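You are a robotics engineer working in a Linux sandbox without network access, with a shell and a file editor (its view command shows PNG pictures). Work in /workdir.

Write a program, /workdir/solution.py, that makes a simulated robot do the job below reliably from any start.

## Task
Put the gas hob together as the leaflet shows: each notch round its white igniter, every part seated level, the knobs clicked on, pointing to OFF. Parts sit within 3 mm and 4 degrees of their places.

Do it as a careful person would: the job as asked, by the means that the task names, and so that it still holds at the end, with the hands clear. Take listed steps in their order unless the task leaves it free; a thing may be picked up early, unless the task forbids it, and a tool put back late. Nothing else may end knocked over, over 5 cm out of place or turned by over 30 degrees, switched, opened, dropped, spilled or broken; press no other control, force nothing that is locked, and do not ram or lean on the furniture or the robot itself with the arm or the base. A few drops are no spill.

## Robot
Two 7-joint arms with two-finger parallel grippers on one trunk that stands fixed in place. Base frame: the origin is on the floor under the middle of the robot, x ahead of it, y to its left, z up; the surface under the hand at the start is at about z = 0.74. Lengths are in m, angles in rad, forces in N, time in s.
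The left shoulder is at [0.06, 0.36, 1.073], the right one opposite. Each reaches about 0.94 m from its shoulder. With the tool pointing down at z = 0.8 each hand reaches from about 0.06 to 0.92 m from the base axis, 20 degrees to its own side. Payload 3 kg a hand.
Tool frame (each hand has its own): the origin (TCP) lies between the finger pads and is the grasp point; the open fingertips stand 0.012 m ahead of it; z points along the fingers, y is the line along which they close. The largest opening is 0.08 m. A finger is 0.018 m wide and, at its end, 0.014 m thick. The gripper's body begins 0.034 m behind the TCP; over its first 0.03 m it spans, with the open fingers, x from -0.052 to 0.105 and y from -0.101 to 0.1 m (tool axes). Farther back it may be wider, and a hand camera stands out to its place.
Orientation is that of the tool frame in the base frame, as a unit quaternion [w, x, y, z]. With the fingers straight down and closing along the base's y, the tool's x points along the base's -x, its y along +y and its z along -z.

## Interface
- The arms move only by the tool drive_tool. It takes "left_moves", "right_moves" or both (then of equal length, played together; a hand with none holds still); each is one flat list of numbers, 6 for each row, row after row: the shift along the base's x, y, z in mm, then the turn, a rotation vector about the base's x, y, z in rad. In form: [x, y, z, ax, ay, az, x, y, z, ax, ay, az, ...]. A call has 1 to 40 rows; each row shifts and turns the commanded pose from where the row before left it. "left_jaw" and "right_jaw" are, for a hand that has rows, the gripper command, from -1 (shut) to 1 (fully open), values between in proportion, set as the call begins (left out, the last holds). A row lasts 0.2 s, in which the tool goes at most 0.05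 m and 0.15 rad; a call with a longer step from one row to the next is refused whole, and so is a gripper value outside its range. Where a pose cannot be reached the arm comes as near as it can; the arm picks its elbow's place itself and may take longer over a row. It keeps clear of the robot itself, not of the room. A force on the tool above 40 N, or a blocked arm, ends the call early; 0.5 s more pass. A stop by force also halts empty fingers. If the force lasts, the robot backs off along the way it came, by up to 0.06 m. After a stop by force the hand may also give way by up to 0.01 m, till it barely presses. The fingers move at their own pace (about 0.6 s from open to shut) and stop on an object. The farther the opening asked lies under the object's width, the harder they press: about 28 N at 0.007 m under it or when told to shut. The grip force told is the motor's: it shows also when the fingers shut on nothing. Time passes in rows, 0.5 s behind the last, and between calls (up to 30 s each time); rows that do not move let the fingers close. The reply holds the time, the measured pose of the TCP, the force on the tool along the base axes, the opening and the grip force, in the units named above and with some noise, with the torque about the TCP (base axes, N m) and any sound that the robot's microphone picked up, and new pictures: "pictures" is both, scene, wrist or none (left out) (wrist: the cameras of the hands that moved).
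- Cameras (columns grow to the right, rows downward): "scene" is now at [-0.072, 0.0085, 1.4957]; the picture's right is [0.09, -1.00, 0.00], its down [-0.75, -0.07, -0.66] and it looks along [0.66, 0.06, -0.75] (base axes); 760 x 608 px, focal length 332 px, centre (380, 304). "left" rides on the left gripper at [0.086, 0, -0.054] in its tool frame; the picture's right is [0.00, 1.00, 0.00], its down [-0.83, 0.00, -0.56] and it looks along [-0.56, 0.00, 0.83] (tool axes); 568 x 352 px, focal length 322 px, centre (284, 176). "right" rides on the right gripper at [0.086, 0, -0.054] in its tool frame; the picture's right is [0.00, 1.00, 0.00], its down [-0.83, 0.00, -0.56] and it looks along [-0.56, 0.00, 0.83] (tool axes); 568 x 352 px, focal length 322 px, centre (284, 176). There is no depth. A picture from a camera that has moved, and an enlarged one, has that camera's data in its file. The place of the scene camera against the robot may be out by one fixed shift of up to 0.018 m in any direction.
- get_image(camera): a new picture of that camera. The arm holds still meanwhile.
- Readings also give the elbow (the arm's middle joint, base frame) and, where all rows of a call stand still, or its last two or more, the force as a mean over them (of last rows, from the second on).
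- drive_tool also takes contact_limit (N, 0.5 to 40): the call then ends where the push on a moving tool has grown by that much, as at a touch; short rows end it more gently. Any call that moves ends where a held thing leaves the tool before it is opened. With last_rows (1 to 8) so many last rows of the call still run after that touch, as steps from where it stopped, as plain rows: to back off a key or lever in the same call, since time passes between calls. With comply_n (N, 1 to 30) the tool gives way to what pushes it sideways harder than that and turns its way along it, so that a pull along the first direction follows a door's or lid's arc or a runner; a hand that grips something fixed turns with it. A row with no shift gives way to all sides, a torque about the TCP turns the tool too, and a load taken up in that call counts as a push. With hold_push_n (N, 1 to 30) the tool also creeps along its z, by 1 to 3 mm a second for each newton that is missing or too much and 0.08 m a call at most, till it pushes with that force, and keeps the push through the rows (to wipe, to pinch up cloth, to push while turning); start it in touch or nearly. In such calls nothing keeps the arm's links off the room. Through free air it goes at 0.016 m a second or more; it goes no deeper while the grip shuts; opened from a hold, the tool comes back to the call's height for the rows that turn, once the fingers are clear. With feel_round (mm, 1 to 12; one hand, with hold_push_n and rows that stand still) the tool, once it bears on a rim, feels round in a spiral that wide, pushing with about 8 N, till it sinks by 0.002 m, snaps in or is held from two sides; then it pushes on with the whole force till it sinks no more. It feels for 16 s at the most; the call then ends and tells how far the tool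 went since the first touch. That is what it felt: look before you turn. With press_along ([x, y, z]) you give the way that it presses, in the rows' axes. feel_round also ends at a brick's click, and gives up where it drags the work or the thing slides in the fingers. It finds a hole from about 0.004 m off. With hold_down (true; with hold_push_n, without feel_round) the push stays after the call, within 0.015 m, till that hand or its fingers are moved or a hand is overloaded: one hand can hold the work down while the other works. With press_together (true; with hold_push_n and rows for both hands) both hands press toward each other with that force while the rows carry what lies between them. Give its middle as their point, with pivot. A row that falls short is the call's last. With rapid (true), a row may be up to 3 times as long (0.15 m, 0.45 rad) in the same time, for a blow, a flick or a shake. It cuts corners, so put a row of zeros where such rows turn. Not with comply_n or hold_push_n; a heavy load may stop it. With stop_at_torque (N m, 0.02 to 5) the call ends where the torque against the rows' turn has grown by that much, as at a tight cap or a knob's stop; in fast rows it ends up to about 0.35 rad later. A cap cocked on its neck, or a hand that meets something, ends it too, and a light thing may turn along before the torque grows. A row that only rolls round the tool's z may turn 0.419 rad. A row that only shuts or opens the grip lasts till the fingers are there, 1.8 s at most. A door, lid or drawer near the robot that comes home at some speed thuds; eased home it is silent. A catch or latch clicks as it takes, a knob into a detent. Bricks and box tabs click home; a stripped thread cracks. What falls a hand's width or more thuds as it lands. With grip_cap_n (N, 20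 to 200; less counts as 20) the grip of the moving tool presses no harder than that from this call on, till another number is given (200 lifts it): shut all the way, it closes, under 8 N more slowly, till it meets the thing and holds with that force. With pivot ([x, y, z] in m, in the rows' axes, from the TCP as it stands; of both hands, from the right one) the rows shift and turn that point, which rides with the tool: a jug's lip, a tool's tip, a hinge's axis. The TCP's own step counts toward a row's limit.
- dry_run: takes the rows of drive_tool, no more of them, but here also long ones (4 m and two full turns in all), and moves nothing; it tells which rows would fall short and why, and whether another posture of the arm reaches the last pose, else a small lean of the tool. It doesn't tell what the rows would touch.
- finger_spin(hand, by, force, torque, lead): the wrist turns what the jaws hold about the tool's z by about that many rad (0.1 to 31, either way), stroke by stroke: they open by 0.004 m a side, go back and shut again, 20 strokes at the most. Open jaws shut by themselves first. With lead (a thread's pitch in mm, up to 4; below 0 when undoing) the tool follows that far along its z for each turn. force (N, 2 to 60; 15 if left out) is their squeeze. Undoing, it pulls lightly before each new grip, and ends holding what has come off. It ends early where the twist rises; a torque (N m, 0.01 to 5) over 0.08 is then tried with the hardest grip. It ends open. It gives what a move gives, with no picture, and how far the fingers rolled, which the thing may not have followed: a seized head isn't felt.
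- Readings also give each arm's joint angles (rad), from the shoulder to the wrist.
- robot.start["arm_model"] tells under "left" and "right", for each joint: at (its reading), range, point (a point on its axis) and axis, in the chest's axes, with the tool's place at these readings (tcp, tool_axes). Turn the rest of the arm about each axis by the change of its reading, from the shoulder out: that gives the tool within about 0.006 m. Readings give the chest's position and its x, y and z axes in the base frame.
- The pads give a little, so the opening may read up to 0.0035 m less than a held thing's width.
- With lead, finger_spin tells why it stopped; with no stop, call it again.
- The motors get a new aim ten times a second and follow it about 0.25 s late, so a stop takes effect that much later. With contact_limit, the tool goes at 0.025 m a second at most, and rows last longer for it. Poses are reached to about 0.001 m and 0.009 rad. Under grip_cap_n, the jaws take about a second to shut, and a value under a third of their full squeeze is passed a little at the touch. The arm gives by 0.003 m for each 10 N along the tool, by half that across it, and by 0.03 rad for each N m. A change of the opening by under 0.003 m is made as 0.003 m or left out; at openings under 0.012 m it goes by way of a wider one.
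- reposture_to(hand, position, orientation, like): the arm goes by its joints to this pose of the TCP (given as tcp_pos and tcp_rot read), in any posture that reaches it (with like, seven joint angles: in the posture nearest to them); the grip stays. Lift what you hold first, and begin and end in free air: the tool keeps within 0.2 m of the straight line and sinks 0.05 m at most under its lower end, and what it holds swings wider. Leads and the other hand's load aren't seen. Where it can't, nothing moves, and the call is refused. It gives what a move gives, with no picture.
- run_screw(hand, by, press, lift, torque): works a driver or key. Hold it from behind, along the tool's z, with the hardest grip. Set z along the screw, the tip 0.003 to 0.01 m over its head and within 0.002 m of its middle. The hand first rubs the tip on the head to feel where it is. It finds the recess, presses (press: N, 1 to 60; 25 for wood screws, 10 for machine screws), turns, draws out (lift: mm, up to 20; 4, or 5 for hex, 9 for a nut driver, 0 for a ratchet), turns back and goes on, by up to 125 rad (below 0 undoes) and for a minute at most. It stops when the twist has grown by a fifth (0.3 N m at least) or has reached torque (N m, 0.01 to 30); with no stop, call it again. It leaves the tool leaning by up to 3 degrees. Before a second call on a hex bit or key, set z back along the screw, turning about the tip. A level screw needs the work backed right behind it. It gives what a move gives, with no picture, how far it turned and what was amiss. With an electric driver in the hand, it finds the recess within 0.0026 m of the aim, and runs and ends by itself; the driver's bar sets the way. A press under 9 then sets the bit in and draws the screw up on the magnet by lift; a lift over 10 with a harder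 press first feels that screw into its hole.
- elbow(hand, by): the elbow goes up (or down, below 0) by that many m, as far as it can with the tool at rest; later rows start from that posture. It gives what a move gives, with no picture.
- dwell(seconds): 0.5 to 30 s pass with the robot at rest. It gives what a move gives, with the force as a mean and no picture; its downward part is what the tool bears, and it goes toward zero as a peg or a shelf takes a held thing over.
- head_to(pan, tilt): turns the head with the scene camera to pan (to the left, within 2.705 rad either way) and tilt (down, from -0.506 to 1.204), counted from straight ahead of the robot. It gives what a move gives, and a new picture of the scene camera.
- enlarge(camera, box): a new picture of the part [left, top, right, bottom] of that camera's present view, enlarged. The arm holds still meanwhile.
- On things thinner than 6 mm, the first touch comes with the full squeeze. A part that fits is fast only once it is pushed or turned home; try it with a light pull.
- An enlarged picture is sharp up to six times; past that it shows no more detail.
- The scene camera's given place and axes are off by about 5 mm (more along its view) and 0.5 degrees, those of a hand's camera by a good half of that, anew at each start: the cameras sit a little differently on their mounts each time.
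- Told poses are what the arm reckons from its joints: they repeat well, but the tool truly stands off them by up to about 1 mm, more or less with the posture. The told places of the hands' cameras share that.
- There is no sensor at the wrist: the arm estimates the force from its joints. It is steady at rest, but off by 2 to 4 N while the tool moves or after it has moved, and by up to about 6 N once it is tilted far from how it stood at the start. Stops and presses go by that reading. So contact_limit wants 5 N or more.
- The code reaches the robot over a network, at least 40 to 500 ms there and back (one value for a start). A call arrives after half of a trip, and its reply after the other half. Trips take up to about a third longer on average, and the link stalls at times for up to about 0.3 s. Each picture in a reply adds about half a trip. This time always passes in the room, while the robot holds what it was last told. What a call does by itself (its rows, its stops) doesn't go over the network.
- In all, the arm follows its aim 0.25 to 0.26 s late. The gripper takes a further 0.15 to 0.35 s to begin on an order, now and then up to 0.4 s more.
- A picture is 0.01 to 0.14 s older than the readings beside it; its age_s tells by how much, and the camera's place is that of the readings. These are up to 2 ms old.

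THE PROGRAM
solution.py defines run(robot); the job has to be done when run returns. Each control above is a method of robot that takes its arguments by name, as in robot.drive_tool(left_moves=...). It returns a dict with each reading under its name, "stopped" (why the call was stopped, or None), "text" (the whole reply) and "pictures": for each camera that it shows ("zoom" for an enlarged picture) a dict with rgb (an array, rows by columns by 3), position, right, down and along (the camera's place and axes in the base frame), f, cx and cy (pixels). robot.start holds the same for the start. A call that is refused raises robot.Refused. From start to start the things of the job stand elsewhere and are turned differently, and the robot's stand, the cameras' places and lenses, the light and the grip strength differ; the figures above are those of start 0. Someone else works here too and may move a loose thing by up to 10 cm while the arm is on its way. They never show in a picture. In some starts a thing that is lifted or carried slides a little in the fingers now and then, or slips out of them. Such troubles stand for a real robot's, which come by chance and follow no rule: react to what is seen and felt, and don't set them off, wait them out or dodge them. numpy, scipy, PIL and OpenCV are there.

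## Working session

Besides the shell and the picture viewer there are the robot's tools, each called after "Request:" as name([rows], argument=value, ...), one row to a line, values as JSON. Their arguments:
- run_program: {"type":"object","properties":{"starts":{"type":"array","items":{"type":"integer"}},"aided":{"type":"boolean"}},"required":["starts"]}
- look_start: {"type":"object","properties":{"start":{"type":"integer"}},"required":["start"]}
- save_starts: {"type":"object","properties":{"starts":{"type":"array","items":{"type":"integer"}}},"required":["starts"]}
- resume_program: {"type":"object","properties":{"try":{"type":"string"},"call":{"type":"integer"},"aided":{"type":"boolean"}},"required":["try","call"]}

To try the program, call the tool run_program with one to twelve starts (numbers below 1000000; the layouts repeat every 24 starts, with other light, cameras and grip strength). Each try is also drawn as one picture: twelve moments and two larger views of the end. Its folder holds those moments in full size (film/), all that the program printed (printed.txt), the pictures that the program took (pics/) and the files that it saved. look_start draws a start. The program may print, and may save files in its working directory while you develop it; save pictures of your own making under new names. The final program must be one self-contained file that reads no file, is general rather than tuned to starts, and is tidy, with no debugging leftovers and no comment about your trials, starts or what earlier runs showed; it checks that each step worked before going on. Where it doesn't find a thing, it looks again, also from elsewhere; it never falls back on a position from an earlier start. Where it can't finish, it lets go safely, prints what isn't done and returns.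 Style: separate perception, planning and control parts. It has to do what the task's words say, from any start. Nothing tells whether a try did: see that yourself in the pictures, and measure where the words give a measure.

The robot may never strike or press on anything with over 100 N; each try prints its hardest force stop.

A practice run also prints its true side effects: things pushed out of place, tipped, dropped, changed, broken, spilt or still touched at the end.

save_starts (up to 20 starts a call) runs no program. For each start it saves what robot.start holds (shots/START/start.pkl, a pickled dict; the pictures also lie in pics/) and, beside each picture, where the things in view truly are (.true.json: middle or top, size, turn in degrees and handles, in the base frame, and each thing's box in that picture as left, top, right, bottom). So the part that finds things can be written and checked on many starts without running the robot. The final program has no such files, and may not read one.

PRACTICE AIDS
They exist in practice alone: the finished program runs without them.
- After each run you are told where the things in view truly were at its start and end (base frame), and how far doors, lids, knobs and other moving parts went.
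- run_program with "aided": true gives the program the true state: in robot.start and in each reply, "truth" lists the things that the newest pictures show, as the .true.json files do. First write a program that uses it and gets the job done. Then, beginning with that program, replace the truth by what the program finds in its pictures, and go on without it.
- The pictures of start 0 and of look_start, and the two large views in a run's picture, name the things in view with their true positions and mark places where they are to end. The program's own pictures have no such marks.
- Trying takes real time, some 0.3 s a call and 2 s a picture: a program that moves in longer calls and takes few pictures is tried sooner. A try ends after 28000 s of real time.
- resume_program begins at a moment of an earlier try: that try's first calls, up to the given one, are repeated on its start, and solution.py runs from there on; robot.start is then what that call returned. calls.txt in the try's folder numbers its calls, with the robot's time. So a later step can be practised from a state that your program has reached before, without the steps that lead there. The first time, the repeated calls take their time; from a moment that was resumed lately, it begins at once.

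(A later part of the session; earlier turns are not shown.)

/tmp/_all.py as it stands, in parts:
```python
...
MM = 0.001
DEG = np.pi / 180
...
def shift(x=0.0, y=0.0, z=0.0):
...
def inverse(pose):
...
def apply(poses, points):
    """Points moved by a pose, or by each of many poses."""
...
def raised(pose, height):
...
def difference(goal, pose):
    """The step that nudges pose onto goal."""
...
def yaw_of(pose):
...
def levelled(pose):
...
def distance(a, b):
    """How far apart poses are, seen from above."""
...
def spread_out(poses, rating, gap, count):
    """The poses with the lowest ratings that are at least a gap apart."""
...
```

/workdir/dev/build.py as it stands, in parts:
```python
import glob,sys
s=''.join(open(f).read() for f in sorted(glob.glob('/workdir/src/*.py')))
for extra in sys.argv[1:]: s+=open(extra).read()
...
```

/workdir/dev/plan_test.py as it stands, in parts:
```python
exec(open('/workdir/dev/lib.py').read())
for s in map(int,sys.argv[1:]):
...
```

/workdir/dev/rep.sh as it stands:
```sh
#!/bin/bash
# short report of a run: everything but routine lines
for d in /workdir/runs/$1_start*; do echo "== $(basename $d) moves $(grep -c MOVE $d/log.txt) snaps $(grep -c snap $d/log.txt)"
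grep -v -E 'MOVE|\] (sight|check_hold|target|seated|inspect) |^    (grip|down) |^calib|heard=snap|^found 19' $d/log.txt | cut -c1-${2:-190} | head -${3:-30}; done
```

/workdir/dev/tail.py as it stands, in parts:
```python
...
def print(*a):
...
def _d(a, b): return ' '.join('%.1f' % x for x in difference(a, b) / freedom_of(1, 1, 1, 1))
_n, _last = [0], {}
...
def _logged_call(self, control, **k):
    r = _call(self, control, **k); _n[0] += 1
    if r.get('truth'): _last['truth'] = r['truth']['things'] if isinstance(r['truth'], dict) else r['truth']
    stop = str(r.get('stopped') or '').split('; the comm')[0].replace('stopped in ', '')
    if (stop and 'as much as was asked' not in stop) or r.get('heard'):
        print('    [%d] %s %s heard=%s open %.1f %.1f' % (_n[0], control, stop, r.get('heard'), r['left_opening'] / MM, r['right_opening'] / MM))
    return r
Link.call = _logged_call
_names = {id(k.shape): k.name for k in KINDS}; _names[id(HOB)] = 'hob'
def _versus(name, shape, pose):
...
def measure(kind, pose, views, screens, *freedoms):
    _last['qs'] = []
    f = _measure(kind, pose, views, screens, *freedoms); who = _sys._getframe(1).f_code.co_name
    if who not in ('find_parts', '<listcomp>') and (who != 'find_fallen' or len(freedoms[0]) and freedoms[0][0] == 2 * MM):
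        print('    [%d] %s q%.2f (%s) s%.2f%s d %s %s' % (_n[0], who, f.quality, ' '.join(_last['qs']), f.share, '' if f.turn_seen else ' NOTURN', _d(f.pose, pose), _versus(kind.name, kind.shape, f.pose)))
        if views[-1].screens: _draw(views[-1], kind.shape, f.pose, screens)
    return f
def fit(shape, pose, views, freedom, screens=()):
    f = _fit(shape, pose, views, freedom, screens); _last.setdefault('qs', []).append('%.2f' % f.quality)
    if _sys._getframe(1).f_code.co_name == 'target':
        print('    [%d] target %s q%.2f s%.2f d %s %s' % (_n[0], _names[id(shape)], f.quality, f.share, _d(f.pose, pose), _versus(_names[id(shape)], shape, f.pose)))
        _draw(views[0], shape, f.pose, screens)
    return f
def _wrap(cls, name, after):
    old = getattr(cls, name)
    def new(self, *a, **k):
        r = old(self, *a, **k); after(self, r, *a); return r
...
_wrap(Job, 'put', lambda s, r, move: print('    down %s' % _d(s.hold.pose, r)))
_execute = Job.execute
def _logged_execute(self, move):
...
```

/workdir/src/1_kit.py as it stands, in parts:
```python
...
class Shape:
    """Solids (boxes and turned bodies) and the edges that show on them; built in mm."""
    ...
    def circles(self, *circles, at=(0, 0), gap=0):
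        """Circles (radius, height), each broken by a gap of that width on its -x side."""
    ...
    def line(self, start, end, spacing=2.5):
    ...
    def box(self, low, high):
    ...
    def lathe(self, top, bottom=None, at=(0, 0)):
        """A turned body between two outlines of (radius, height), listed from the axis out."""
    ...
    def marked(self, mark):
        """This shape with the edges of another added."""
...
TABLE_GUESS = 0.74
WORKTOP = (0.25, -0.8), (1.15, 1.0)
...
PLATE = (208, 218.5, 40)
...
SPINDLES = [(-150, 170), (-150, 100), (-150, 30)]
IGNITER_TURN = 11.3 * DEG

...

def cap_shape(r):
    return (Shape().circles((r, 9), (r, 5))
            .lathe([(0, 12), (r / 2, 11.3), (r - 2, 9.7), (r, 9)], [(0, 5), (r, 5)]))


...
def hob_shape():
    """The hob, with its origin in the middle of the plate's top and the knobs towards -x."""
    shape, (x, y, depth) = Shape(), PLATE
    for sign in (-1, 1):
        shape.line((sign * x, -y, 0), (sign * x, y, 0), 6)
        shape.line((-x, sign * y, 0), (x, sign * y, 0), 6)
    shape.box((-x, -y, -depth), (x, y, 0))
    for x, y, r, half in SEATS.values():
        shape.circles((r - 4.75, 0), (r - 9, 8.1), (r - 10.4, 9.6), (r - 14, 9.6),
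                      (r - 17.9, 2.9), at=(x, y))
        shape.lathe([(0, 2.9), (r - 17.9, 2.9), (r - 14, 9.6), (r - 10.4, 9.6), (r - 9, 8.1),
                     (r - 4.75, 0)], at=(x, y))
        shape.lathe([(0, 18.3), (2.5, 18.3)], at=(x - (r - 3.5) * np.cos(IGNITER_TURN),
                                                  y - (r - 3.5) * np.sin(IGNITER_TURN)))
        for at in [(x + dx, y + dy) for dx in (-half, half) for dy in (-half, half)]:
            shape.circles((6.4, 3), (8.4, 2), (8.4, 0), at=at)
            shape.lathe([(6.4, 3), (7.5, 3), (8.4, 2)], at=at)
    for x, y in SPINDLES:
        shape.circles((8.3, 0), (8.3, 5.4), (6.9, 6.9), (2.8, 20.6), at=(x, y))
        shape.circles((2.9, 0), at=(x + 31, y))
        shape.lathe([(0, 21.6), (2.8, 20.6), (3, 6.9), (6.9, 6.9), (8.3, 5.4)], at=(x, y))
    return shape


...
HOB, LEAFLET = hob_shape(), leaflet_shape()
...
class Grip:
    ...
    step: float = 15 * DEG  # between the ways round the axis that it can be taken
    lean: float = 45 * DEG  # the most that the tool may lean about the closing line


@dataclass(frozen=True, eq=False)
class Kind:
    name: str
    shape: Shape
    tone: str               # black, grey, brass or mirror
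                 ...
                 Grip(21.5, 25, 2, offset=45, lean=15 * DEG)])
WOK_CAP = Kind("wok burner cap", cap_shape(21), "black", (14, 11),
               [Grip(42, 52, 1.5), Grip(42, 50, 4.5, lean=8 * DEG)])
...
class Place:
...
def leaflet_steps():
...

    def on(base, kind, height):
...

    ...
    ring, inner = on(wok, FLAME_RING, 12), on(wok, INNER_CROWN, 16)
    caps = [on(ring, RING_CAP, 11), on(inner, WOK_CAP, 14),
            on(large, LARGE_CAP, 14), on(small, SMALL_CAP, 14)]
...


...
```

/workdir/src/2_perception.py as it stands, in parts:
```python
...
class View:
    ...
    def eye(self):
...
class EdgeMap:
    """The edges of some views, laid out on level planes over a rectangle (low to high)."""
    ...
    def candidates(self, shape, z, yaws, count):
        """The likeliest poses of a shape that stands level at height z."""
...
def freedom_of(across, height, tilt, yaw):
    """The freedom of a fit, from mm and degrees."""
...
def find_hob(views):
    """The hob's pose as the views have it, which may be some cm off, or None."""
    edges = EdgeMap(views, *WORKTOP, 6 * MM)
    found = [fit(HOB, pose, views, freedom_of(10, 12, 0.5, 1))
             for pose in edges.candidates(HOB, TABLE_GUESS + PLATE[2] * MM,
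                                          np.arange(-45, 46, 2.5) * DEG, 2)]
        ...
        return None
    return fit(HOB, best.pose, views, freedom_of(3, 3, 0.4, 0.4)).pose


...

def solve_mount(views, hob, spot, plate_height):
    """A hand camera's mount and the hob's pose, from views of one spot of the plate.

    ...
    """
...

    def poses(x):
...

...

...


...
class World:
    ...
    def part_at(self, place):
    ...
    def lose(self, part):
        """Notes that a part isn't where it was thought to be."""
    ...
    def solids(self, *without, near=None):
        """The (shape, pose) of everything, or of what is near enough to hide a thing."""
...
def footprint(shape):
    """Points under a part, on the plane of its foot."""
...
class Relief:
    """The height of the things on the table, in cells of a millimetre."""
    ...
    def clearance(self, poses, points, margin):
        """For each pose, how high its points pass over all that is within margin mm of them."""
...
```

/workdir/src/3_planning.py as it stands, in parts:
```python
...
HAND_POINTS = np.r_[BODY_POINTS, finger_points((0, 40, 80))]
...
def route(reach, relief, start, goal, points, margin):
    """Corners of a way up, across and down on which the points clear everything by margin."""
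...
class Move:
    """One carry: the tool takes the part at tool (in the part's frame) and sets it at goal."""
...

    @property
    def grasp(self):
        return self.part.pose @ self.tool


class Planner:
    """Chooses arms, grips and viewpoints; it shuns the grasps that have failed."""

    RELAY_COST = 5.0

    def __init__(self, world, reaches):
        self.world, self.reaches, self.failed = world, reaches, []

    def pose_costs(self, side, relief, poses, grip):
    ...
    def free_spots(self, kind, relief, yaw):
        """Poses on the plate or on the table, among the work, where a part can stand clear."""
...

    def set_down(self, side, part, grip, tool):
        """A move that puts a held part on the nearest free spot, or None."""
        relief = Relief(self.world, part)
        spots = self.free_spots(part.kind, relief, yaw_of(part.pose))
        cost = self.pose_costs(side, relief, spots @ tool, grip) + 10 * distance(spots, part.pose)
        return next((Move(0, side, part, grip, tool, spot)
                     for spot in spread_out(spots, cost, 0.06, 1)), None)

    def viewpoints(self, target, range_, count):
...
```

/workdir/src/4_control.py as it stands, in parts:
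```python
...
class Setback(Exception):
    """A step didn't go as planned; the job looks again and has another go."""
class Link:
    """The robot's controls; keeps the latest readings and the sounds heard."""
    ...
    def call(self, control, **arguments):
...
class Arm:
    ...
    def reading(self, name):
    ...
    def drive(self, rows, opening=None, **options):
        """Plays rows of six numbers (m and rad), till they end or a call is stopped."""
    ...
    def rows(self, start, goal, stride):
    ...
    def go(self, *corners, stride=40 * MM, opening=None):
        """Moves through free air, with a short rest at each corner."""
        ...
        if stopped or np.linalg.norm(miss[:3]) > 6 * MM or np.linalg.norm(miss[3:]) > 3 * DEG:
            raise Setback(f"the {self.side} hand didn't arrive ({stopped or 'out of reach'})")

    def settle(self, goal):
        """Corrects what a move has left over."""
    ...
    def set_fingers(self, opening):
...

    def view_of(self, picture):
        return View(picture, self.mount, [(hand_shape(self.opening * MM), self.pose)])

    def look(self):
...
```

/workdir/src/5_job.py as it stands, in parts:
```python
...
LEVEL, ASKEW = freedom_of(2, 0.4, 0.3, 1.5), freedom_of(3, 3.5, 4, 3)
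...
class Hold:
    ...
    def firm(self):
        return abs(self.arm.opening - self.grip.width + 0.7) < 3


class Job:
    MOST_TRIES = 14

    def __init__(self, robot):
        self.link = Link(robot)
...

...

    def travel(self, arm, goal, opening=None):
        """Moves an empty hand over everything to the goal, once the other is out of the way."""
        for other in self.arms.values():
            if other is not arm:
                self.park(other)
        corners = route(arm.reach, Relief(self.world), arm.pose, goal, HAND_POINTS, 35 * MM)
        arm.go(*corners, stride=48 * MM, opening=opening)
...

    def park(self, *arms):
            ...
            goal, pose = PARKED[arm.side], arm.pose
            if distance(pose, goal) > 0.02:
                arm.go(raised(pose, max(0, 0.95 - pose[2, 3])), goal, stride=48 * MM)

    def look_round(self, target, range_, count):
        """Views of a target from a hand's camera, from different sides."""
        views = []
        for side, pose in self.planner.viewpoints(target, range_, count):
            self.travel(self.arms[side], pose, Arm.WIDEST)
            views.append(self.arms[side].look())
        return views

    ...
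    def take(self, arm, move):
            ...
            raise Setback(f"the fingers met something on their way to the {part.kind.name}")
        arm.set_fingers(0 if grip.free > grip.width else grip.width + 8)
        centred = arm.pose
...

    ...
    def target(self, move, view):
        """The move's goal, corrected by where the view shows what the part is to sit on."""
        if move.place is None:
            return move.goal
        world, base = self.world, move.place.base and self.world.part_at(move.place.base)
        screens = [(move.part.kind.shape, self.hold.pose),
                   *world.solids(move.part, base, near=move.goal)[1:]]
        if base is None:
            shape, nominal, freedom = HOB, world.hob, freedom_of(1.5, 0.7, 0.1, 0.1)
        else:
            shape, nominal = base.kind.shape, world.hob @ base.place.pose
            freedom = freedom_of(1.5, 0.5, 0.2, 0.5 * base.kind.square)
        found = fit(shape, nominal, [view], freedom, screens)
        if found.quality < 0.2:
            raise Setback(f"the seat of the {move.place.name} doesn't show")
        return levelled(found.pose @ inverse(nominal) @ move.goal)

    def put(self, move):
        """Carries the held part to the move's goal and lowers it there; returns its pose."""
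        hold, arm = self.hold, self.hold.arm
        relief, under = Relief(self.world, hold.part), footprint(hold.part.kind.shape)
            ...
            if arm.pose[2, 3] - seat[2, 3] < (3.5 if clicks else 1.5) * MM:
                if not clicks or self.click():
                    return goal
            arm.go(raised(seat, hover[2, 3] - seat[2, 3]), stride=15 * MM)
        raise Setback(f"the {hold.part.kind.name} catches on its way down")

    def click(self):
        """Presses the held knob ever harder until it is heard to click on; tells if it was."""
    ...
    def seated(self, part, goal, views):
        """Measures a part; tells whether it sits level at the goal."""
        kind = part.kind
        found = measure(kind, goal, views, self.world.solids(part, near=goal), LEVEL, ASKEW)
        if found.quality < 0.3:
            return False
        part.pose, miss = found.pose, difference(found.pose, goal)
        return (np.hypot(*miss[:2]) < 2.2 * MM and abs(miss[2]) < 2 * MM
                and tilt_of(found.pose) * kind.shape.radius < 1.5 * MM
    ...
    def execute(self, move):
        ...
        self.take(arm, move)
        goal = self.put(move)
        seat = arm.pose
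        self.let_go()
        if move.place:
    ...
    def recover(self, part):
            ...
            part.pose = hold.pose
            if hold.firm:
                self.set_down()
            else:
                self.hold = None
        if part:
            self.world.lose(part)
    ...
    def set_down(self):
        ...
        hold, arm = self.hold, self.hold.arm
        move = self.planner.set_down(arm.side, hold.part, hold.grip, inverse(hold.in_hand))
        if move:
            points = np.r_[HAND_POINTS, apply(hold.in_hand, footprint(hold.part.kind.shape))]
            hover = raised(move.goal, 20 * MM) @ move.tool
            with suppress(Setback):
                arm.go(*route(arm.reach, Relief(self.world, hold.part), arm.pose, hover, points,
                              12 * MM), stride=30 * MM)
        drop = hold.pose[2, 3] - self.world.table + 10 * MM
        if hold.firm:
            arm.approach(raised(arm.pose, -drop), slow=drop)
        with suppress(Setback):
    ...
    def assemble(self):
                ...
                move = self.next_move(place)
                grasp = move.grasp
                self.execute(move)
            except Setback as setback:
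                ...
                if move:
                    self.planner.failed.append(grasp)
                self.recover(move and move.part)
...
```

```bash
cd /workdir; python3 - <<'E'
def sub(path, *pairs):
    s=open(path).read()
    for a,b in zip(pairs[::2],pairs[1::2]):
        assert s.count(a)==1,(path,a,s.count(a)); s=s.replace(a,b)
    open(path,'w').write(s)
open('dev/sub.py','w').write('''def sub(path, *pairs):
    s=open(path).read()
    for a,b in zip(pairs[::2],pairs[1::2]):
        assert s.count(a)==1,(path,a,s.count(a)); s=s.replace(a,b)
    open(path,'w').write(s)
''')
sub('src/1_kit.py',
'''def cap_shape(r):
    return (Shape().circles((r, 9), (r, 5))
            .lathe([(0, 12), (r / 2, 11.3), (r - 2, 9.7), (r, 9)], [(0, 5), (r, 5)]))
''','''def cap_shape(r, spigot=5):
    rim = spigot + 4
    return (Shape().circles((r, rim), (r, spigot))
            .lathe([(0, 12), (r / 2, 11.3), (r - 2, rim + 0.7), (r, rim)],
                   [(0, spigot), (r, spigot)]))
''',
'cap_shape(21), "black"','cap_shape(21, 6), "black"',
'on(inner, WOK_CAP, 14)','on(inner, WOK_CAP, 13)',
'''    for sign in (-1, 1):
        shape.line((sign * x, -y, 0), (sign * x, y, 0), 6)
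        shape.line((-x, sign * y, 0), (x, sign * y, 0), 6)
    shape.box((-x, -y, -depth), (x, y, 0))
''','''    shape.box((-x, -y, -depth), (x, y, 0))
''',
'''    for x, y in SPINDLES:
        shape.circles((8.3, 0), (8.3, 5.4), (6.9, 6.9), (2.8, 20.6), at=(x, y))
        shape.circles((2.9, 0), at=(x + 31, y))
        shape.lathe([(0, 21.6), (2.8, 20.6), (3, 6.9), (6.9, 6.9), (8.3, 5.4)], at=(x, y))
    return shape
''','''    for (x, y), (dx, dy) in zip(SPINDLES, BURNER_DOTS):
        shape.circles((8.3, 0), (8.3, 5.4), (7.1, 7.3), (2.8, 20.6), at=(x, y))
        shape.circles((3, 0), at=(x + 31, y)).circles((2, 0), at=(x + dx, y + dy))
        shape.lathe([(0, 21.6), (2.8, 20.6), (3, 7.3), (7.1, 7.3), (8.3, 5.4)], at=(x, y))
    return shape


def plate_rim_shape():
    """The rounded rim of the plate: it shows from afar, but too vaguely for fine measures."""
    shape, (x, y, _) = Shape(), PLATE
    for sign in (-1, 1):
        shape.line((sign * x, -y, 0), (sign * x, y, 0), 6)
        shape.line((-x, sign * y, 0), (x, sign * y, 0), 6)
    return shape
''',
'IGNITER_TURN = 11.3','BURNER_DOTS = [(-31.6, 5.4), (-29.5, -3.5), (-35.2, -3.5)]\nIGNITER_TURN = 11.3',
)
sub('src/2_perception.py',
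'''    edges = EdgeMap(views, *WORKTOP, 6 * MM)
    found = [fit(HOB, pose, views, freedom_of(10, 12, 0.5, 1))
             for pose in edges.candidates(HOB, TABLE_GUESS''','''    edges, shape = EdgeMap(views, *WORKTOP, 6 * MM), HOB.marked(plate_rim_shape())
    found = [fit(shape, pose, views, freedom_of(10, 12, 0.5, 1))
             for pose in edges.candidates(shape, TABLE_GUESS''',
'return fit(HOB, best.pose, views, freedom_of(3, 3, 0.4, 0.4)).pose','return fit(shape, best.pose, views, freedom_of(3, 3, 0.4, 0.4)).pose')
sub('src/4_control.py',
'''            raise Setback(f"the {self.side} hand didn't arrive ({stopped or 'out of reach'})")
''','''            raise Setback(f"the {self.side} hand didn't arrive: {stopped or 'out of reach'}")
''',
'''    def view_of(self, picture):''','''    @property
    def wound_up(self):
        """Whether the upper arm has rolled so far that the shoulder may meet its stops."""
        return abs(self.reading("joint angles")[2]) > 60 * DEG

    def unwind(self, goal):
        """Goes to a pose high over the table by the joints, into a posture like the first."""
        self.link.call("reposture_to", hand=self.side, position=goal[:3, 3].tolist(),
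                       orientation=np.roll(Rotation.from_matrix(goal[:3, :3]).as_quat(), 1).tolist(),
                       like=list(self.link.robot.start[f"{self.side}_joint angles"]))

    def view_of(self, picture):''')
sub('src/3_planning.py',
'''    def set_down(self, side, part, grip, tool):
        """A move that puts a held part on the nearest free spot, or None."""
        relief = Relief(self.world, part)
        spots = self.free_spots(part.kind, relief, yaw_of(part.pose))
        cost = self.pose_costs(side, relief, spots @ tool, grip) + 10 * distance(spots, part.pose)
        return next((Move(0, side, part, grip, tool, spot)
                     for spot in spread_out(spots, cost, 0.06, 1)), None)
''','''    def resting_spots(self, side, part, grip, tool):
        """Free spots for a held part, the nearest first."""
        relief = Relief(self.world, part)
        spots = self.free_spots(part.kind, relief, yaw_of(part.pose))
        cost = (self.pose_costs(side, relief, spots @ tool, grip) + 10 * distance(spots, part.pose)
                + 2 * (relief.clearance(spots, footprint(part.kind.shape), 10) < -MM))
        return spread_out(spots, cost, 0.1, 5)
''')
E
python3 - <<'E'
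import sys; sys.path.insert(0,'/workdir/dev')
from sub import sub
import os; os.chdir('/workdir')
sub('src/5_job.py',
'''        return abs(self.arm.opening - self.grip.width + 0.7) < 3
''','''        return abs(self.arm.opening - self.grip.width + 0.7) < 3

    @property
    def empty(self):
        return abs(self.arm.opening - self.grip.squeeze) < 2
''',
'''            if other is not arm:
                self.park(other)
''','''            if other is not arm or arm.wound_up:
                self.park(other)
''',
'''            if distance(pose, goal) > 0.02:
                arm.go(raised(pose, max(0, 0.95 - pose[2, 3])), goal, stride=48 * MM)
''','''            if distance(pose, goal) > 0.02:
                arm.drive(arm.rows(pose, raised(pose, max(0, 0.95 - pose[2, 3])), 48 * MM))
                arm.drive(arm.rows(arm.pose, goal, 48 * MM))
            if arm.pose[2, 3] < 0.93:
                raise Setback(f"the {arm.side} hand can't get clear")
            if arm.wound_up or distance(arm.pose, goal) > 0.02:
                arm.unwind(goal)
''',
'''            self.travel(self.arms[side], pose, Arm.WIDEST)
            views.append(self.arms[side].look())
''','''            with suppress(Setback):
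                self.travel(self.arms[side], pose, Arm.WIDEST)
                views.append(self.arms[side].look())
''',
'arm.set_fingers(0 if grip.free > grip.width else grip.width + 8)','arm.set_fingers(grip.squeeze)',
'''        """The move's goal, corrected by where the view shows what the part is to sit on."""
        if move.place is None:
            return move.goal
        world, base = self.world, move.place.base and self.world.part_at(move.place.base)
        screens = [(move.part.kind.shape, self.hold.pose),
                   *world.solids(move.part, base, near=move.goal)[1:]]
        if base is None:
            shape, nominal, freedom = HOB, world.hob, freedom_of(1.5, 0.7, 0.1, 0.1)
        else:
            shape, nominal = base.kind.shape, world.hob @ base.place.pose
            freedom = freedom_of(1.5, 0.5, 0.2, 0.5 * base.kind.square)
        found = fit(shape, nominal, [view], freedom, screens)
        if found.quality < 0.2:
            raise Setback(f"the seat of the {move.place.name} doesn't show")
        return levelled(found.pose @ inverse(nominal) @ move.goal)
''','''        """The move's goal, corrected by where the view shows what the part is to sit on."""
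        if move.place is None:
            return move.goal
        world, base = self.world, move.place.base and self.world.part_at(move.place.base)
        screens = [(move.part.kind.shape, self.hold.pose),
                   *world.solids(move.part, base, near=move.goal)[1:]]
        goal = hob_offset(world, [view], screens) @ move.goal
        if base is not None:
            nominal = world.hob @ base.place.pose
            found = fit(base.kind.shape, nominal, [view],
                        freedom_of(1.5, 0.5, 0.2, 0.5 * base.kind.square), screens)
            if found.quality < 0.2:
                world.lose(base)
                raise Setback(f"the {base.kind.name} isn't there to carry the {move.place.name}")
            on_base = found.pose @ inverse(nominal) @ move.goal
            towards = difference(goal, on_base)[:2]
            goal = shift(*towards * min(1, self.PLAY / np.linalg.norm(towards))) @ on_base
        return levelled(goal)
''',
'    MOST_TRIES = 14\n','    MOST_TRIES = 14\n    PLAY = 0.6 * MM     # how far a part may be set off its base\'s axis, towards its true place\n',
'''                if not clicks or self.click():
                    return goal
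''','''                if not clicks:
                    arm.settle(raised(seat, arm.pose[2, 3] - seat[2, 3] + 0.5 * MM))
                if not clicks or self.click():
                    return goal
''',
'''        """Measures a part; tells whether it sits level at the goal."""
        kind = part.kind
        found = measure(kind, goal, views, self.world.solids(part, near=goal), LEVEL, ASKEW)
        if found.quality < 0.3:
            return False
        part.pose, miss = found.pose, difference(found.pose, goal)
''','''        """Measures a part; tells whether it sits level at the goal, a pose on the hob."""
        kind, world = part.kind, self.world
        goal = hob_offset(world, views, world.solids(near=goal)[1:]) @ goal
        found = measure(kind, goal, views, world.solids(part, near=goal), LEVEL, ASKEW)
        if found.quality < 0.3:
            return False
        part.pose, miss = found.pose, difference(found.pose, goal)
''',
'''        goal = self.put(move)
        seat = arm.pose
''','''        self.put(move)
        goal, seat = move.goal, arm.pose
''',
'''            if hold.firm:
                self.set_down()
            else:
                self.hold = None
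''','''            if hold.empty:
                self.hold = None
            else:
                self.set_down()
''',
'''        move = self.planner.set_down(arm.side, hold.part, hold.grip, inverse(hold.in_hand))
        if move:
            points = np.r_[HAND_POINTS, apply(hold.in_hand, footprint(hold.part.kind.shape))]
            hover = raised(move.goal, 20 * MM) @ move.tool
            with suppress(Setback):
                arm.go(*route(arm.reach, Relief(self.world, hold.part), arm.pose, hover, points,
                              12 * MM), stride=30 * MM)
        drop = hold.pose[2, 3] - self.world.table + 10 * MM
        if hold.firm:
''','''        tool, relief = inverse(hold.in_hand), Relief(self.world, hold.part)
        points = np.r_[HAND_POINTS, apply(hold.in_hand, footprint(hold.part.kind.shape))]
        for spot in self.planner.resting_spots(arm.side, hold.part, hold.grip, tool):
            with suppress(Setback):
                if not hold.empty:
                    arm.go(*route(arm.reach, relief, arm.pose, raised(spot, 20 * MM) @ tool,
                                  points, 20 * MM), stride=30 * MM)
                break
        drop = hold.pose[2, 3] - self.world.table + 10 * MM
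        if not hold.empty:
''',
'''                grasp = move.grasp
''','''                poses = [move.grasp, move.goal @ move.tool]
''',
'self.planner.failed.append(grasp)','self.planner.failed += poses',
)
sub('src/1_kit.py','''    lean: float = 45 * DEG  # the most that the tool may lean about the closing line
''','''    lean: float = 45 * DEG  # the most that the tool may lean about the closing line

    @property
    def squeeze(self):
        """The opening to ask for."""
        return 0 if self.free > self.width else self.width + 8
''')
sub('src/2_perception.py','''def solve_mount(''','''def hob_offset(world, views, screens):
    """What moves the hob from where it is thought to be to where these views have it."""
    found = fit(HOB, world.hob, views, freedom_of(1.3, 0.6, 0.1, 0.1), screens)
    return found.pose @ inverse(world.hob) if found.quality > 0.25 else np.eye(4)


def solve_mount(''')
sub('dev/tail.py',
"(who != 'find_fallen' or len(freedoms[0]) and freedoms[0][0] == 2 * MM)","(who != 'find_fallen' or freedoms[0][0] == 2 * MM)",
"if _sys._getframe(1).f_code.co_name == 'target':","if _sys._getframe(1).f_code.co_name in ('target', 'hob_offset'):",
"    return r\nLink.call","""    with open('joints.txt', 'a') as f: builtins.print(_n[0], control[:5], *[' '.join('%.2f' % x for x in [*r[s + '_tcp_pos'], *r[s + '_joint angles']]) for s in ('left', 'right') if s + '_tcp_pos' in r], sep=' | ', file=f)
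    if control == 'reposture_to': print('    [%d] REPOSTURE' % _n[0], k['hand'], r[k['hand'] + '_joint angles'])
    return r
Link.call""",
"_d(f.pose, pose), _versus(_names[id(shape)], shape, f.pose)))","_d(f.pose @ _at(views), pose @ _at(views)) if shape is HOB else _d(f.pose, pose), _versus(_names[id(shape)], shape, f.pose)))",
"def fit(shape","def _at(views): return inverse(_last['job'].world.hob) @ shift(*(views[0].eye + 0.12 * views[0].pose[:3, 2])[:2], 0.78)\ndef fit(shape",
"_execute = Job.execute","_wrap(Job, '__init__', lambda s, r, robot: _last.update(job=s))\n_execute = Job.execute",
)
E
sed -i 's/def new(self, \*a, \*\*k):/def new(self, *a, **k):/' dev/tail.py; grep -n "find_fallen" dev/tail.py; python3 dev/build.py dev/tail.py; python3 -c "import solution"
```

```text
38:    if who not in ('find_parts', '<listcomp>') and (who != 'find_fallen' or freedoms[0][0] == 2 * MM):
1834 lines
```

Request:
run_program(starts=[1,2,3,5,6,7], aided=true)

```text
start 1: the program ran to its end; ended at 1237 s after 658 calls; force stops 0; side effects: none; picture: runs/020_start1/film.png
truly, at the start (base frame, m): wok burner base middle [0.629, -0.222, 0.752], turned -55.0 degrees; brass flame ring middle [0.867, 0.641, 0.748], turned -105.0 degrees; black ring cap middle [0.633, 0.692, 0.745], turned -103.0 degrees; brass inner crown middle [0.457, -0.173, 0.749], turned -61.0 degrees; wok burner cap middle [0.445, -0.237, 0.746], turned -81.0 degrees; large burner crown middle [0.64, -0.365, 0.75], turned -128.0 degrees; large burner cap middle [0.767, -0.422, 0.746], turned -79.0 degrees; small burner crown middle [0.61, -0.48, 0.75], turned -129.0 degrees; small burner cap middle [0.89, -0.397, 0.746], turned -111.0 degrees; knob bezel middle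 [0.412, -0.304, 0.744], turned -81.0 degrees; knob bezel middle [0.412, -0.378, 0.744], turned -98.0 degrees; knob bezel middle [0.412, -0.495, 0.744], turned -88.0 degrees; large pan support middle [0.5, 0.457, 0.768], turned -80.0 degrees; small pan support middle [0.827, 0.461, 0.768], turned -90.0 degrees; small pan support middle [0.901, -0.235, 0.768], turned -99.0 degrees; coffee pot ring middle [0.472, 0.665, 0.746], turned -79.0 degrees
truly, at the end (base frame, m): wok burner base middle [0.705, 0.199, 0.794], turned -90.0 degrees; brass flame ring middle [0.705, 0.199, 0.802], turned 13.0 degrees; black ring cap middle [0.705, 0.199, 0.809], turned -106.0 degrees; brass inner crown middle [0.705, 0.199, 0.807], turned 21.0 degrees; wok burner cap middle [0.705, 0.199, 0.817], turned -85.0 degrees; large burner crown middle [0.725, -0.016, 0.792], turned -90.0 degrees; large burner cap middle [0.725, -0.015, 0.802], turned 22.0 degrees; small burner crown middle [0.524, -0.015, 0.792], turned -91.0 degrees; small burner cap middle [0.523, -0.015, 0.802], turned -131.0 degrees; knob bezel middle [0.47, 0.201, 0.784], turned -92.0 degrees; knob bezel middle [0.47, 0.131, 0.784], turned -101.0 degrees; knob bezel middle [0.469, 0.269, 0.784], turned -54.0 degrees; large pan support middle [0.705, 0.201, 0.808], turned -90.0 degrees; small pan support middle [0.725, -0.015, 0.808], turned -90.0 degrees; small pan support middle [0.524, -0.014, 0.808], turned 0.0 degrees; coffee pot ring middle [0.524, -0.015, 0.835], turned -90.0 degrees

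start 2: the program ran to its end; ended at 1026 s after 554 calls; force stops 0; side effects: none; picture: runs/020_start2/film.png
truly, at the start (base frame, m): wok burner base middle [0.667, -0.18, 0.752], turned -66.0 degrees; brass flame ring middle [0.835, 0.728, 0.748], turned -97.0 degrees; black ring cap middle [0.699, 0.71, 0.745], turned -89.0 degrees; brass inner crown middle [0.441, -0.117, 0.749], turned -89.0 degrees; wok burner cap middle [0.535, -0.142, 0.746], turned -99.0 degrees; large burner crown middle [0.69, -0.315, 0.75], turned -128.0 degrees; large burner cap middle [0.816, -0.397, 0.746], turned -101.0 degrees; small burner crown middle [0.672, -0.453, 0.75], turned -151.0 degrees; small burner cap middle [0.911, -0.374, 0.746], turned -81.0 degrees; knob bezel middle [0.444, -0.177, 0.744], turned -93.0 degrees; knob bezel middle [0.457, -0.255, 0.744], turned -125.0 degrees; knob bezel middle [0.491, -0.365, 0.744], turned -100.0 degrees; large pan support middle [0.593, 0.499, 0.768], turned -86.0 degrees; small pan support middle [0.865, 0.503, 0.768], turned -80.0 degrees; small pan support middle [0.905, -0.205, 0.768], turned -105.0 degrees; coffee pot ring middle [0.514, 0.704, 0.746], turned -112.0 degrees
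truly, at the end (base frame, m): wok burner base middle [0.754, 0.249, 0.794], turned -90.0 degrees; brass flame ring middle [0.754, 0.25, 0.802], turned 22.0 degrees; black ring cap middle [0.754, 0.251, 0.809], turned -107.0 degrees; brass inner crown middle [0.753, 0.25, 0.807], turned -4.0 degrees; wok burner cap middle [0.753, 0.25, 0.817], turned -155.0 degrees; large burner crown middle [0.774, 0.035, 0.792], turned -90.0 degrees; large burner cap middle [0.774, 0.035, 0.802], turned -90.0 degrees; small burner crown middle [0.574, 0.035, 0.792], turned -90.0 degrees; small burner cap middle [0.574, 0.034, 0.802], turned 140.0 degrees; knob bezel middle [0.519, 0.249, 0.784], turned 0.0 degrees; knob bezel middle [0.519, 0.321, 0.784], turned -126.0 degrees; knob bezel middle [0.519, 0.18, 0.784], turned -60.0 degrees; large pan support middle [0.754, 0.25, 0.808], turned 180.0 degrees; small pan support middle [0.774, 0.035, 0.808], turned -90.0 degrees; small pan support middle [0.575, 0.034, 0.808], turned 0.0 degrees; coffee pot ring middle [0.573, 0.034, 0.835], turned -90.0 degrees

start 3: the program ran to its end; ended at 465 s after 251 calls; force stops 0; side effects: none; picture: runs/020_start3/film.png
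truly, at the start (base frame, m): wok burner base middle [0.626, -0.223, 0.752], turned -75.0 degrees; brass flame ring middle [0.784, 0.629, 0.748], turned -80.0 degrees; black ring cap middle [0.612, 0.672, 0.745], turned -87.0 degrees; brass inner crown middle [0.471, -0.162, 0.749], turned -90.0 degrees; wok burner cap middle [0.424, -0.252, 0.746], turned -83.0 degrees; large burner crown middle [0.64, -0.365, 0.75], turned -128.0 degrees; large burner cap middle [0.75, -0.416, 0.746], turned -83.0 degrees; small burner crown middle [0.646, -0.508, 0.75], turned -148.0 degrees; small burner cap middle [0.883, -0.396, 0.746], turned -104.0 degrees; knob bezel middle [0.496, -0.27, 0.744], turned -95.0 degrees; knob bezel middle [0.443, -0.349, 0.744], turned -103.0 degrees; knob bezel middle [0.398, -0.495, 0.744], turned -88.0 degrees; large pan support middle [0.504, 0.464, 0.768], turned -95.0 degrees; small pan support middle [0.722, 0.451, 0.768], turned -90.0 degrees; small pan support middle [0.856, -0.239, 0.768], turned -99.0 degrees; coffee pot ring middle [0.415, 0.676, 0.746], turned -85.0 degrees
truly, at the end (base frame, m): wok burner base middle [0.704, 0.199, 0.794], turned -89.0 degrees; brass flame ring middle [0.704, 0.2, 0.802], turned -142.0 degrees; black ring cap middle [0.703, 0.201, 0.809], turned -89.0 degrees; brass inner crown middle [0.704, 0.199, 0.807], turned -1.0 degrees; wok burner cap middle [0.703, 0.199, 0.817], turned -106.0 degrees; large burner crown middle [0.725, -0.014, 0.792], turned -89.0 degrees; large burner cap middle [0.75, -0.416, 0.746], turned -83.0 degrees; small burner crown middle [0.524, -0.015, 0.792], turned -90.0 degrees; small burner cap middle [0.883, -0.396, 0.746], turned -104.0 degrees; knob bezel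 middle [0.496, -0.27, 0.744], turned -95.0 degrees; knob bezel middle [0.443, -0.349, 0.744], turned -103.0 degrees; knob bezel middle [0.398, -0.495, 0.744], turned -88.0 degrees; large pan support middle [0.504, 0.464, 0.768], turned -95.0 degrees; small pan support middle [0.722, 0.451, 0.768], turned -90.0 degrees; small pan support middle [0.856, -0.239, 0.768], turned -99.0 degrees; coffee pot ring middle [0.415, 0.676, 0.746], turned -85.0 degrees

start 5: the program ran to its end; ended at 879 s after 490 calls; force stops 0; side effects: none; picture: runs/020_start5/film.png
truly, at the start (base frame, m): wok burner base middle [0.63, -0.217, 0.752], turned -69.0 degrees; brass flame ring middle [0.753, 0.642, 0.748], turned -89.0 degrees; black ring cap middle [0.618, 0.63, 0.745], turned -87.0 degrees; brass inner crown middle [0.428, -0.185, 0.749], turned -107.0 degrees; wok burner cap middle [0.433, -0.259, 0.746], turned -79.0 degrees; large burner crown middle [0.623, -0.368, 0.75], turned -110.0 degrees; large burner cap middle [0.76, -0.425, 0.746], turned -96.0 degrees; small burner crown middle [0.657, -0.473, 0.75], turned -117.0 degrees; small burner cap middle [0.927, -0.403, 0.746], turned -65.0 degrees; knob bezel middle [0.457, -0.33, 0.744], turned -80.0 degrees; knob bezel middle [0.43, -0.404, 0.744], turned -122.0 degrees; knob bezel middle [0.439, -0.527, 0.744], turned -82.0 degrees; large pan support middle [0.534, 0.451, 0.768], turned -89.0 degrees; small pan support middle [0.818, 0.445, 0.768], turned -100.0 degrees; small pan support middle [0.829, -0.259, 0.768], turned -85.0 degrees; coffee pot ring middle [0.446, 0.646, 0.746], turned -120.0 degrees
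truly, at the end (base frame, m): wok burner base middle [0.704, 0.199, 0.794], turned -89.0 degrees; brass flame ring middle [0.704, 0.2, 0.802], turned -92.0 degrees; black ring cap middle [0.704, 0.2, 0.809], turned -90.0 degrees; brass inner crown middle [0.704, 0.199, 0.807], turned -36.0 degrees; wok burner cap middle [0.705, 0.2, 0.817], turned -83.0 degrees; large burner crown middle [0.724, -0.015, 0.792], turned -90.0 degrees; large burner cap middle [0.723, -0.015, 0.802], turned -100.0 degrees; small burner crown middle [0.525, -0.015, 0.792], turned -90.0 degrees; small burner cap middle [0.526, -0.015, 0.802], turned -114.0 degrees; knob bezel middle [0.47, 0.131, 0.784], turned -35.0 degrees; knob bezel middle [0.469, 0.199, 0.784], turned -77.0 degrees; knob bezel middle [0.469, 0.271, 0.784], turned -82.0 degrees; large pan support middle [0.705, 0.199, 0.808], turned -90.0 degrees; small pan support middle [0.525, -0.014, 0.808], turned -90.0 degrees; small pan support middle [0.725, -0.015, 0.808], turned -90.0 degrees; coffee pot ring middle [0.525, -0.015, 0.835], turned -90.0 degrees

start 6: the program ran to its end; ended at 1122 s after 598 calls; force stops 0; side effects: none; picture: runs/020_start6/film.png
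truly, at the start (base frame, m): wok burner base middle [0.668, -0.186, 0.752], turned -79.0 degrees; brass flame ring middle [0.866, 0.697, 0.748], turned -119.0 degrees; black ring cap middle [0.666, 0.726, 0.745], turned -109.0 degrees; brass inner crown middle [0.55, -0.116, 0.749], turned -97.0 degrees; wok burner cap middle [0.497, -0.208, 0.746], turned -112.0 degrees; large burner crown middle [0.69, -0.315, 0.75], turned -128.0 degrees; large burner cap middle [0.809, -0.384, 0.746], turned -95.0 degrees; small burner crown middle [0.673, -0.454, 0.75], turned -136.0 degrees; small burner cap middle [0.905, -0.398, 0.746], turned -111.0 degrees; knob bezel middle [0.472, -0.293, 0.744], turned -104.0 degrees; knob bezel middle [0.507, -0.361, 0.744], turned -90.0 degrees; knob bezel middle [0.491, -0.472, 0.744], turned -68.0 degrees; large pan support middle [0.581, 0.494, 0.768], turned -87.0 degrees; small pan support middle [0.877, 0.504, 0.768], turned -101.0 degrees; small pan support middle [0.889, -0.201, 0.768], turned -100.0 degrees; coffee pot ring middle [0.469, 0.715, 0.746], turned -90.0 degrees
truly, at the end (base frame, m): wok burner base middle [0.754, 0.249, 0.794], turned -90.0 degrees; brass flame ring middle [0.753, 0.25, 0.802], turned -2.0 degrees; black ring cap middle [0.752, 0.251, 0.809], turned -112.0 degrees; brass inner crown middle [0.754, 0.25, 0.807], turned -5.0 degrees; wok burner cap middle [0.753, 0.251, 0.817], turned -34.0 degrees; large burner crown middle [0.774, 0.035, 0.792], turned -89.0 degrees; large burner cap middle [0.774, 0.035, 0.802], turned -69.0 degrees; small burner crown middle [0.574, 0.034, 0.792], turned -90.0 degrees; small burner cap middle [0.573, 0.035, 0.802], turned -100.0 degrees; knob bezel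 middle [0.52, 0.319, 0.784], turned -74.0 degrees; knob bezel middle [0.52, 0.249, 0.784], turned -44.0 degrees; knob bezel middle [0.519, 0.179, 0.784], turned -23.0 degrees; large pan support middle [0.755, 0.25, 0.808], turned 180.0 degrees; small pan support middle [0.775, 0.035, 0.808], turned -90.0 degrees; small pan support middle [0.576, 0.035, 0.808], turned 0.0 degrees; coffee pot ring middle [0.575, 0.035, 0.835], turned -90.0 degrees

start 7: the program ran to its end; ended at 1064 s after 599 calls; force stops 0; side effects: none; picture: runs/020_start7/film.png
truly, at the start (base frame, m): wok burner base middle [0.659, -0.227, 0.752], turned -81.0 degrees; brass flame ring middle [0.771, 0.672, 0.748], turned -106.0 degrees; black ring cap middle [0.611, 0.688, 0.745], turned -113.0 degrees; brass inner crown middle [0.453, -0.171, 0.749], turned -92.0 degrees; wok burner cap middle [0.519, -0.263, 0.746], turned -76.0 degrees; large burner crown middle [0.645, -0.368, 0.75], turned -99.0 degrees; large burner cap middle [0.764, -0.418, 0.746], turned -106.0 degrees; small burner crown middle [0.615, -0.469, 0.75], turned -117.0 degrees; small burner cap middle [0.934, -0.405, 0.746], turned -73.0 degrees; knob bezel middle [0.393, -0.239, 0.744], turned -87.0 degrees; knob bezel middle [0.439, -0.325, 0.744], turned -108.0 degrees; knob bezel middle [0.401, -0.448, 0.744], turned -92.0 degrees; large pan support middle [0.541, 0.456, 0.768], turned -97.0 degrees; small pan support middle [0.759, 0.465, 0.768], turned -87.0 degrees; small pan support middle [0.845, -0.245, 0.768], turned -94.0 degrees; coffee pot ring middle [0.46, 0.646, 0.746], turned -108.0 degrees
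truly, at the end (base frame, m): wok burner base middle [0.704, 0.2, 0.794], turned -90.0 degrees; brass flame ring middle [0.704, 0.201, 0.802], turned -81.0 degrees; black ring cap middle [0.704, 0.2, 0.809], turned -116.0 degrees; brass inner crown middle [0.704, 0.201, 0.807], turned -4.0 degrees; wok burner cap middle [0.704, 0.201, 0.817], turned 74.0 degrees; large burner crown middle [0.724, -0.016, 0.792], turned -90.0 degrees; large burner cap middle [0.725, -0.015, 0.802], turned -94.0 degrees; small burner crown middle [0.524, -0.015, 0.792], turned -90.0 degrees; small burner cap middle [0.524, -0.016, 0.802], turned 133.0 degrees; knob bezel middle [0.469, 0.27, 0.784], turned -87.0 degrees; knob bezel middle [0.47, 0.2, 0.784], turned -63.0 degrees; knob bezel middle [0.47, 0.129, 0.784], turned -48.0 degrees; large pan support middle [0.704, 0.2, 0.808], turned 0.0 degrees; small pan support middle [0.724, -0.015, 0.808], turned -90.0 degrees; small pan support middle [0.524, -0.015, 0.808], turned -90.0 degrees; coffee pot ring middle [0.524, -0.015, 0.835], turned -90.0 degrees
```

```bash
cd /workdir; sed -i "s/\] (sight|/] (find_fallen|sight|/" dev/rep.sh; dev/rep.sh 020 150 40
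```

```text
== 020_start1 moves 27 snaps 3
    [139] drive_tool row 5 (left hand): the held thing left the tool heard=None open 0.0 57.7
brass flame ring: the left hand didn't arrive: stopped in row 5 (left hand): the held thing left the tool; the commanded pose is now the measured one;
TRACE brass flame ring 681.4 559.4 822.2 y116.2 t0.2 -> 683.1 550.0 740.0 y-0.0 t0.3
left bezel: the right hand didn't arrive: out of reach; looking again.
TRACE knob bezel 460.2 0.2 779.8 y-0.6 t0.1 -> 459.8 0.7 779.4 y0.0 t1.3
middle bezel: the right hand didn't arrive: out of reach; looking again.
TRACE knob bezel 490.3 70.7 780.0 y11.9 t0.1 -> 490.5 70.7 779.6 y0.0 t0.9
right bezel: the right hand didn't arrive: out of reach; looking again.
TRACE knob bezel 490.3 70.3 780.2 y28.5 t0.3 -> 489.7 70.2 780.1 y0.0 t0.3
left knob: the right hand didn't arrive: out of reach; looking again.
    [452] REPOSTURE left [0.222, -0.415, -0.67, 2.197, -0.267, 1.29, -0.332]
TRACE control knob 489.8 80.6 780.8 y-0.8 t0.2 -> 489.6 80.5 780.5 y-0.7 t0.3
middle knob: the right hand didn't arrive: out of reach; looking again.
TRACE control knob 510.4 89.9 779.7 y-10.1 t0.2 -> 510.9 90.5 780.0 y-9.7 t0.7
right knob: the right hand didn't arrive: out of reach; looking again.
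TRACE control knob 490.5 60.9 779.7 y2.8 t0.3 -> 490.1 61.2 780.3 y2.8 t0.2
The hob is put together.
END cpu 93
== 020_start2 moves 22 snaps 3
wok burner cap: the wok burner cap doesn't sit right; looking again.
TRACE wok burner cap 753.7 248.9 810.9 y86.1 t0.1 -> 754.2 249.1 812.1 y-0.0 t3.9
wok burner cap: the wok burner cap doesn't sit right; looking again.
TRACE wok burner cap 753.4 249.2 810.9 y-153.9 t0.2 -> 753.3 249.2 812.1 y-0.1 t4.3
The hob is put together.
END cpu 76
== 020_start3 moves 8 snaps 0
wok burner cap: the wok burner cap doesn't sit right; looking again.
TRACE wok burner cap 703.4 199.9 810.6 y-3.7 t0.2 -> 703.9 202.0 812.8 y0.3 t10.4
wok burner cap: the wok burner cap doesn't sit right; looking again.
TRACE wok burner cap 703.5 199.3 810.9 y-18.7 t0.2 -> none
SEARCH wok burner cap missing []
Stopped: no wok burner cap can be brought to its place.
Not in place: wok burner cap, large burner cap, small burner cap, left bezel, middle bezel, right bezel, left knob, middle knob, right knob, pan suppo
END cpu 59
== 020_start5 moves 21 snaps 3
large burner cap: the right hand didn't arrive: out of reach; looking again.
TRACE large burner cap 761.2 -424.3 740.5 y0.0 t0.2 -> 760.6 -424.3 740.7 y-0.0 t1.0
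pan support of the small burner: the left hand didn't arrive: out of reach; looking again.
TRACE small pan support 817.9 445.0 740.4 y-10.4 t0.1 -> 818.3 445.6 739.7 y79.7 t0.1
The hob is put together.
END cpu 88
== 020_start6 moves 23 snaps 4
wok burner cap: the wok burner cap doesn't sit right; looking again.
TRACE wok burner cap 751.7 249.6 810.8 y-3.5 t0.2 -> 752.4 252.2 813.1 y0.3 t10.7
wok burner cap: the wok burner cap doesn't sit right; looking again.
TRACE wok burner cap 751.5 249.5 810.7 y-18.5 t0.2 -> 749.7 249.2 814.5 y0.0 t5.2
    [427] REPOSTURE left [0.016, -0.367, -0.499, 2.204, -0.18, 1.267, -0.403]
left knob: the control knob doesn't sit right; looking again.
TRACE control knob 519.2 319.9 788.6 y5.0 t0.1 -> 519.4 320.0 788.6 y4.6 t0.4
    [450] drive_tool  heard=pop open 36.0 55.4
The hob is put together.
END cpu 72
== 020_start7 moves 24 snaps 3
wok burner base: the left hand didn't arrive: out of reach; looking again.
TRACE wok burner base 658.4 -227.4 740.4 y20.4 t0.0 -> 659.1 -227.6 739.8 y20.3 t0.2
wok burner cap: the wok burner cap doesn't sit right; looking again.
TRACE wok burner cap 701.6 199.0 810.8 y26.3 t0.3 -> 701.9 199.3 811.4 y0.0 t1.7
wok burner cap: the wok burner cap doesn't sit right; looking again.
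TRACE wok burner cap 701.7 198.2 811.0 y-138.8 t0.2 -> 698.3 197.7 816.1 y-0.0 t6.1
wok burner cap: the wok burner cap doesn't sit right; looking again.
TRACE wok burner cap 702.3 200.3 810.6 y11.3 t0.1 -> 702.5 200.4 811.4 y0.1 t1.7
The hob is put together.
END cpu 92
```

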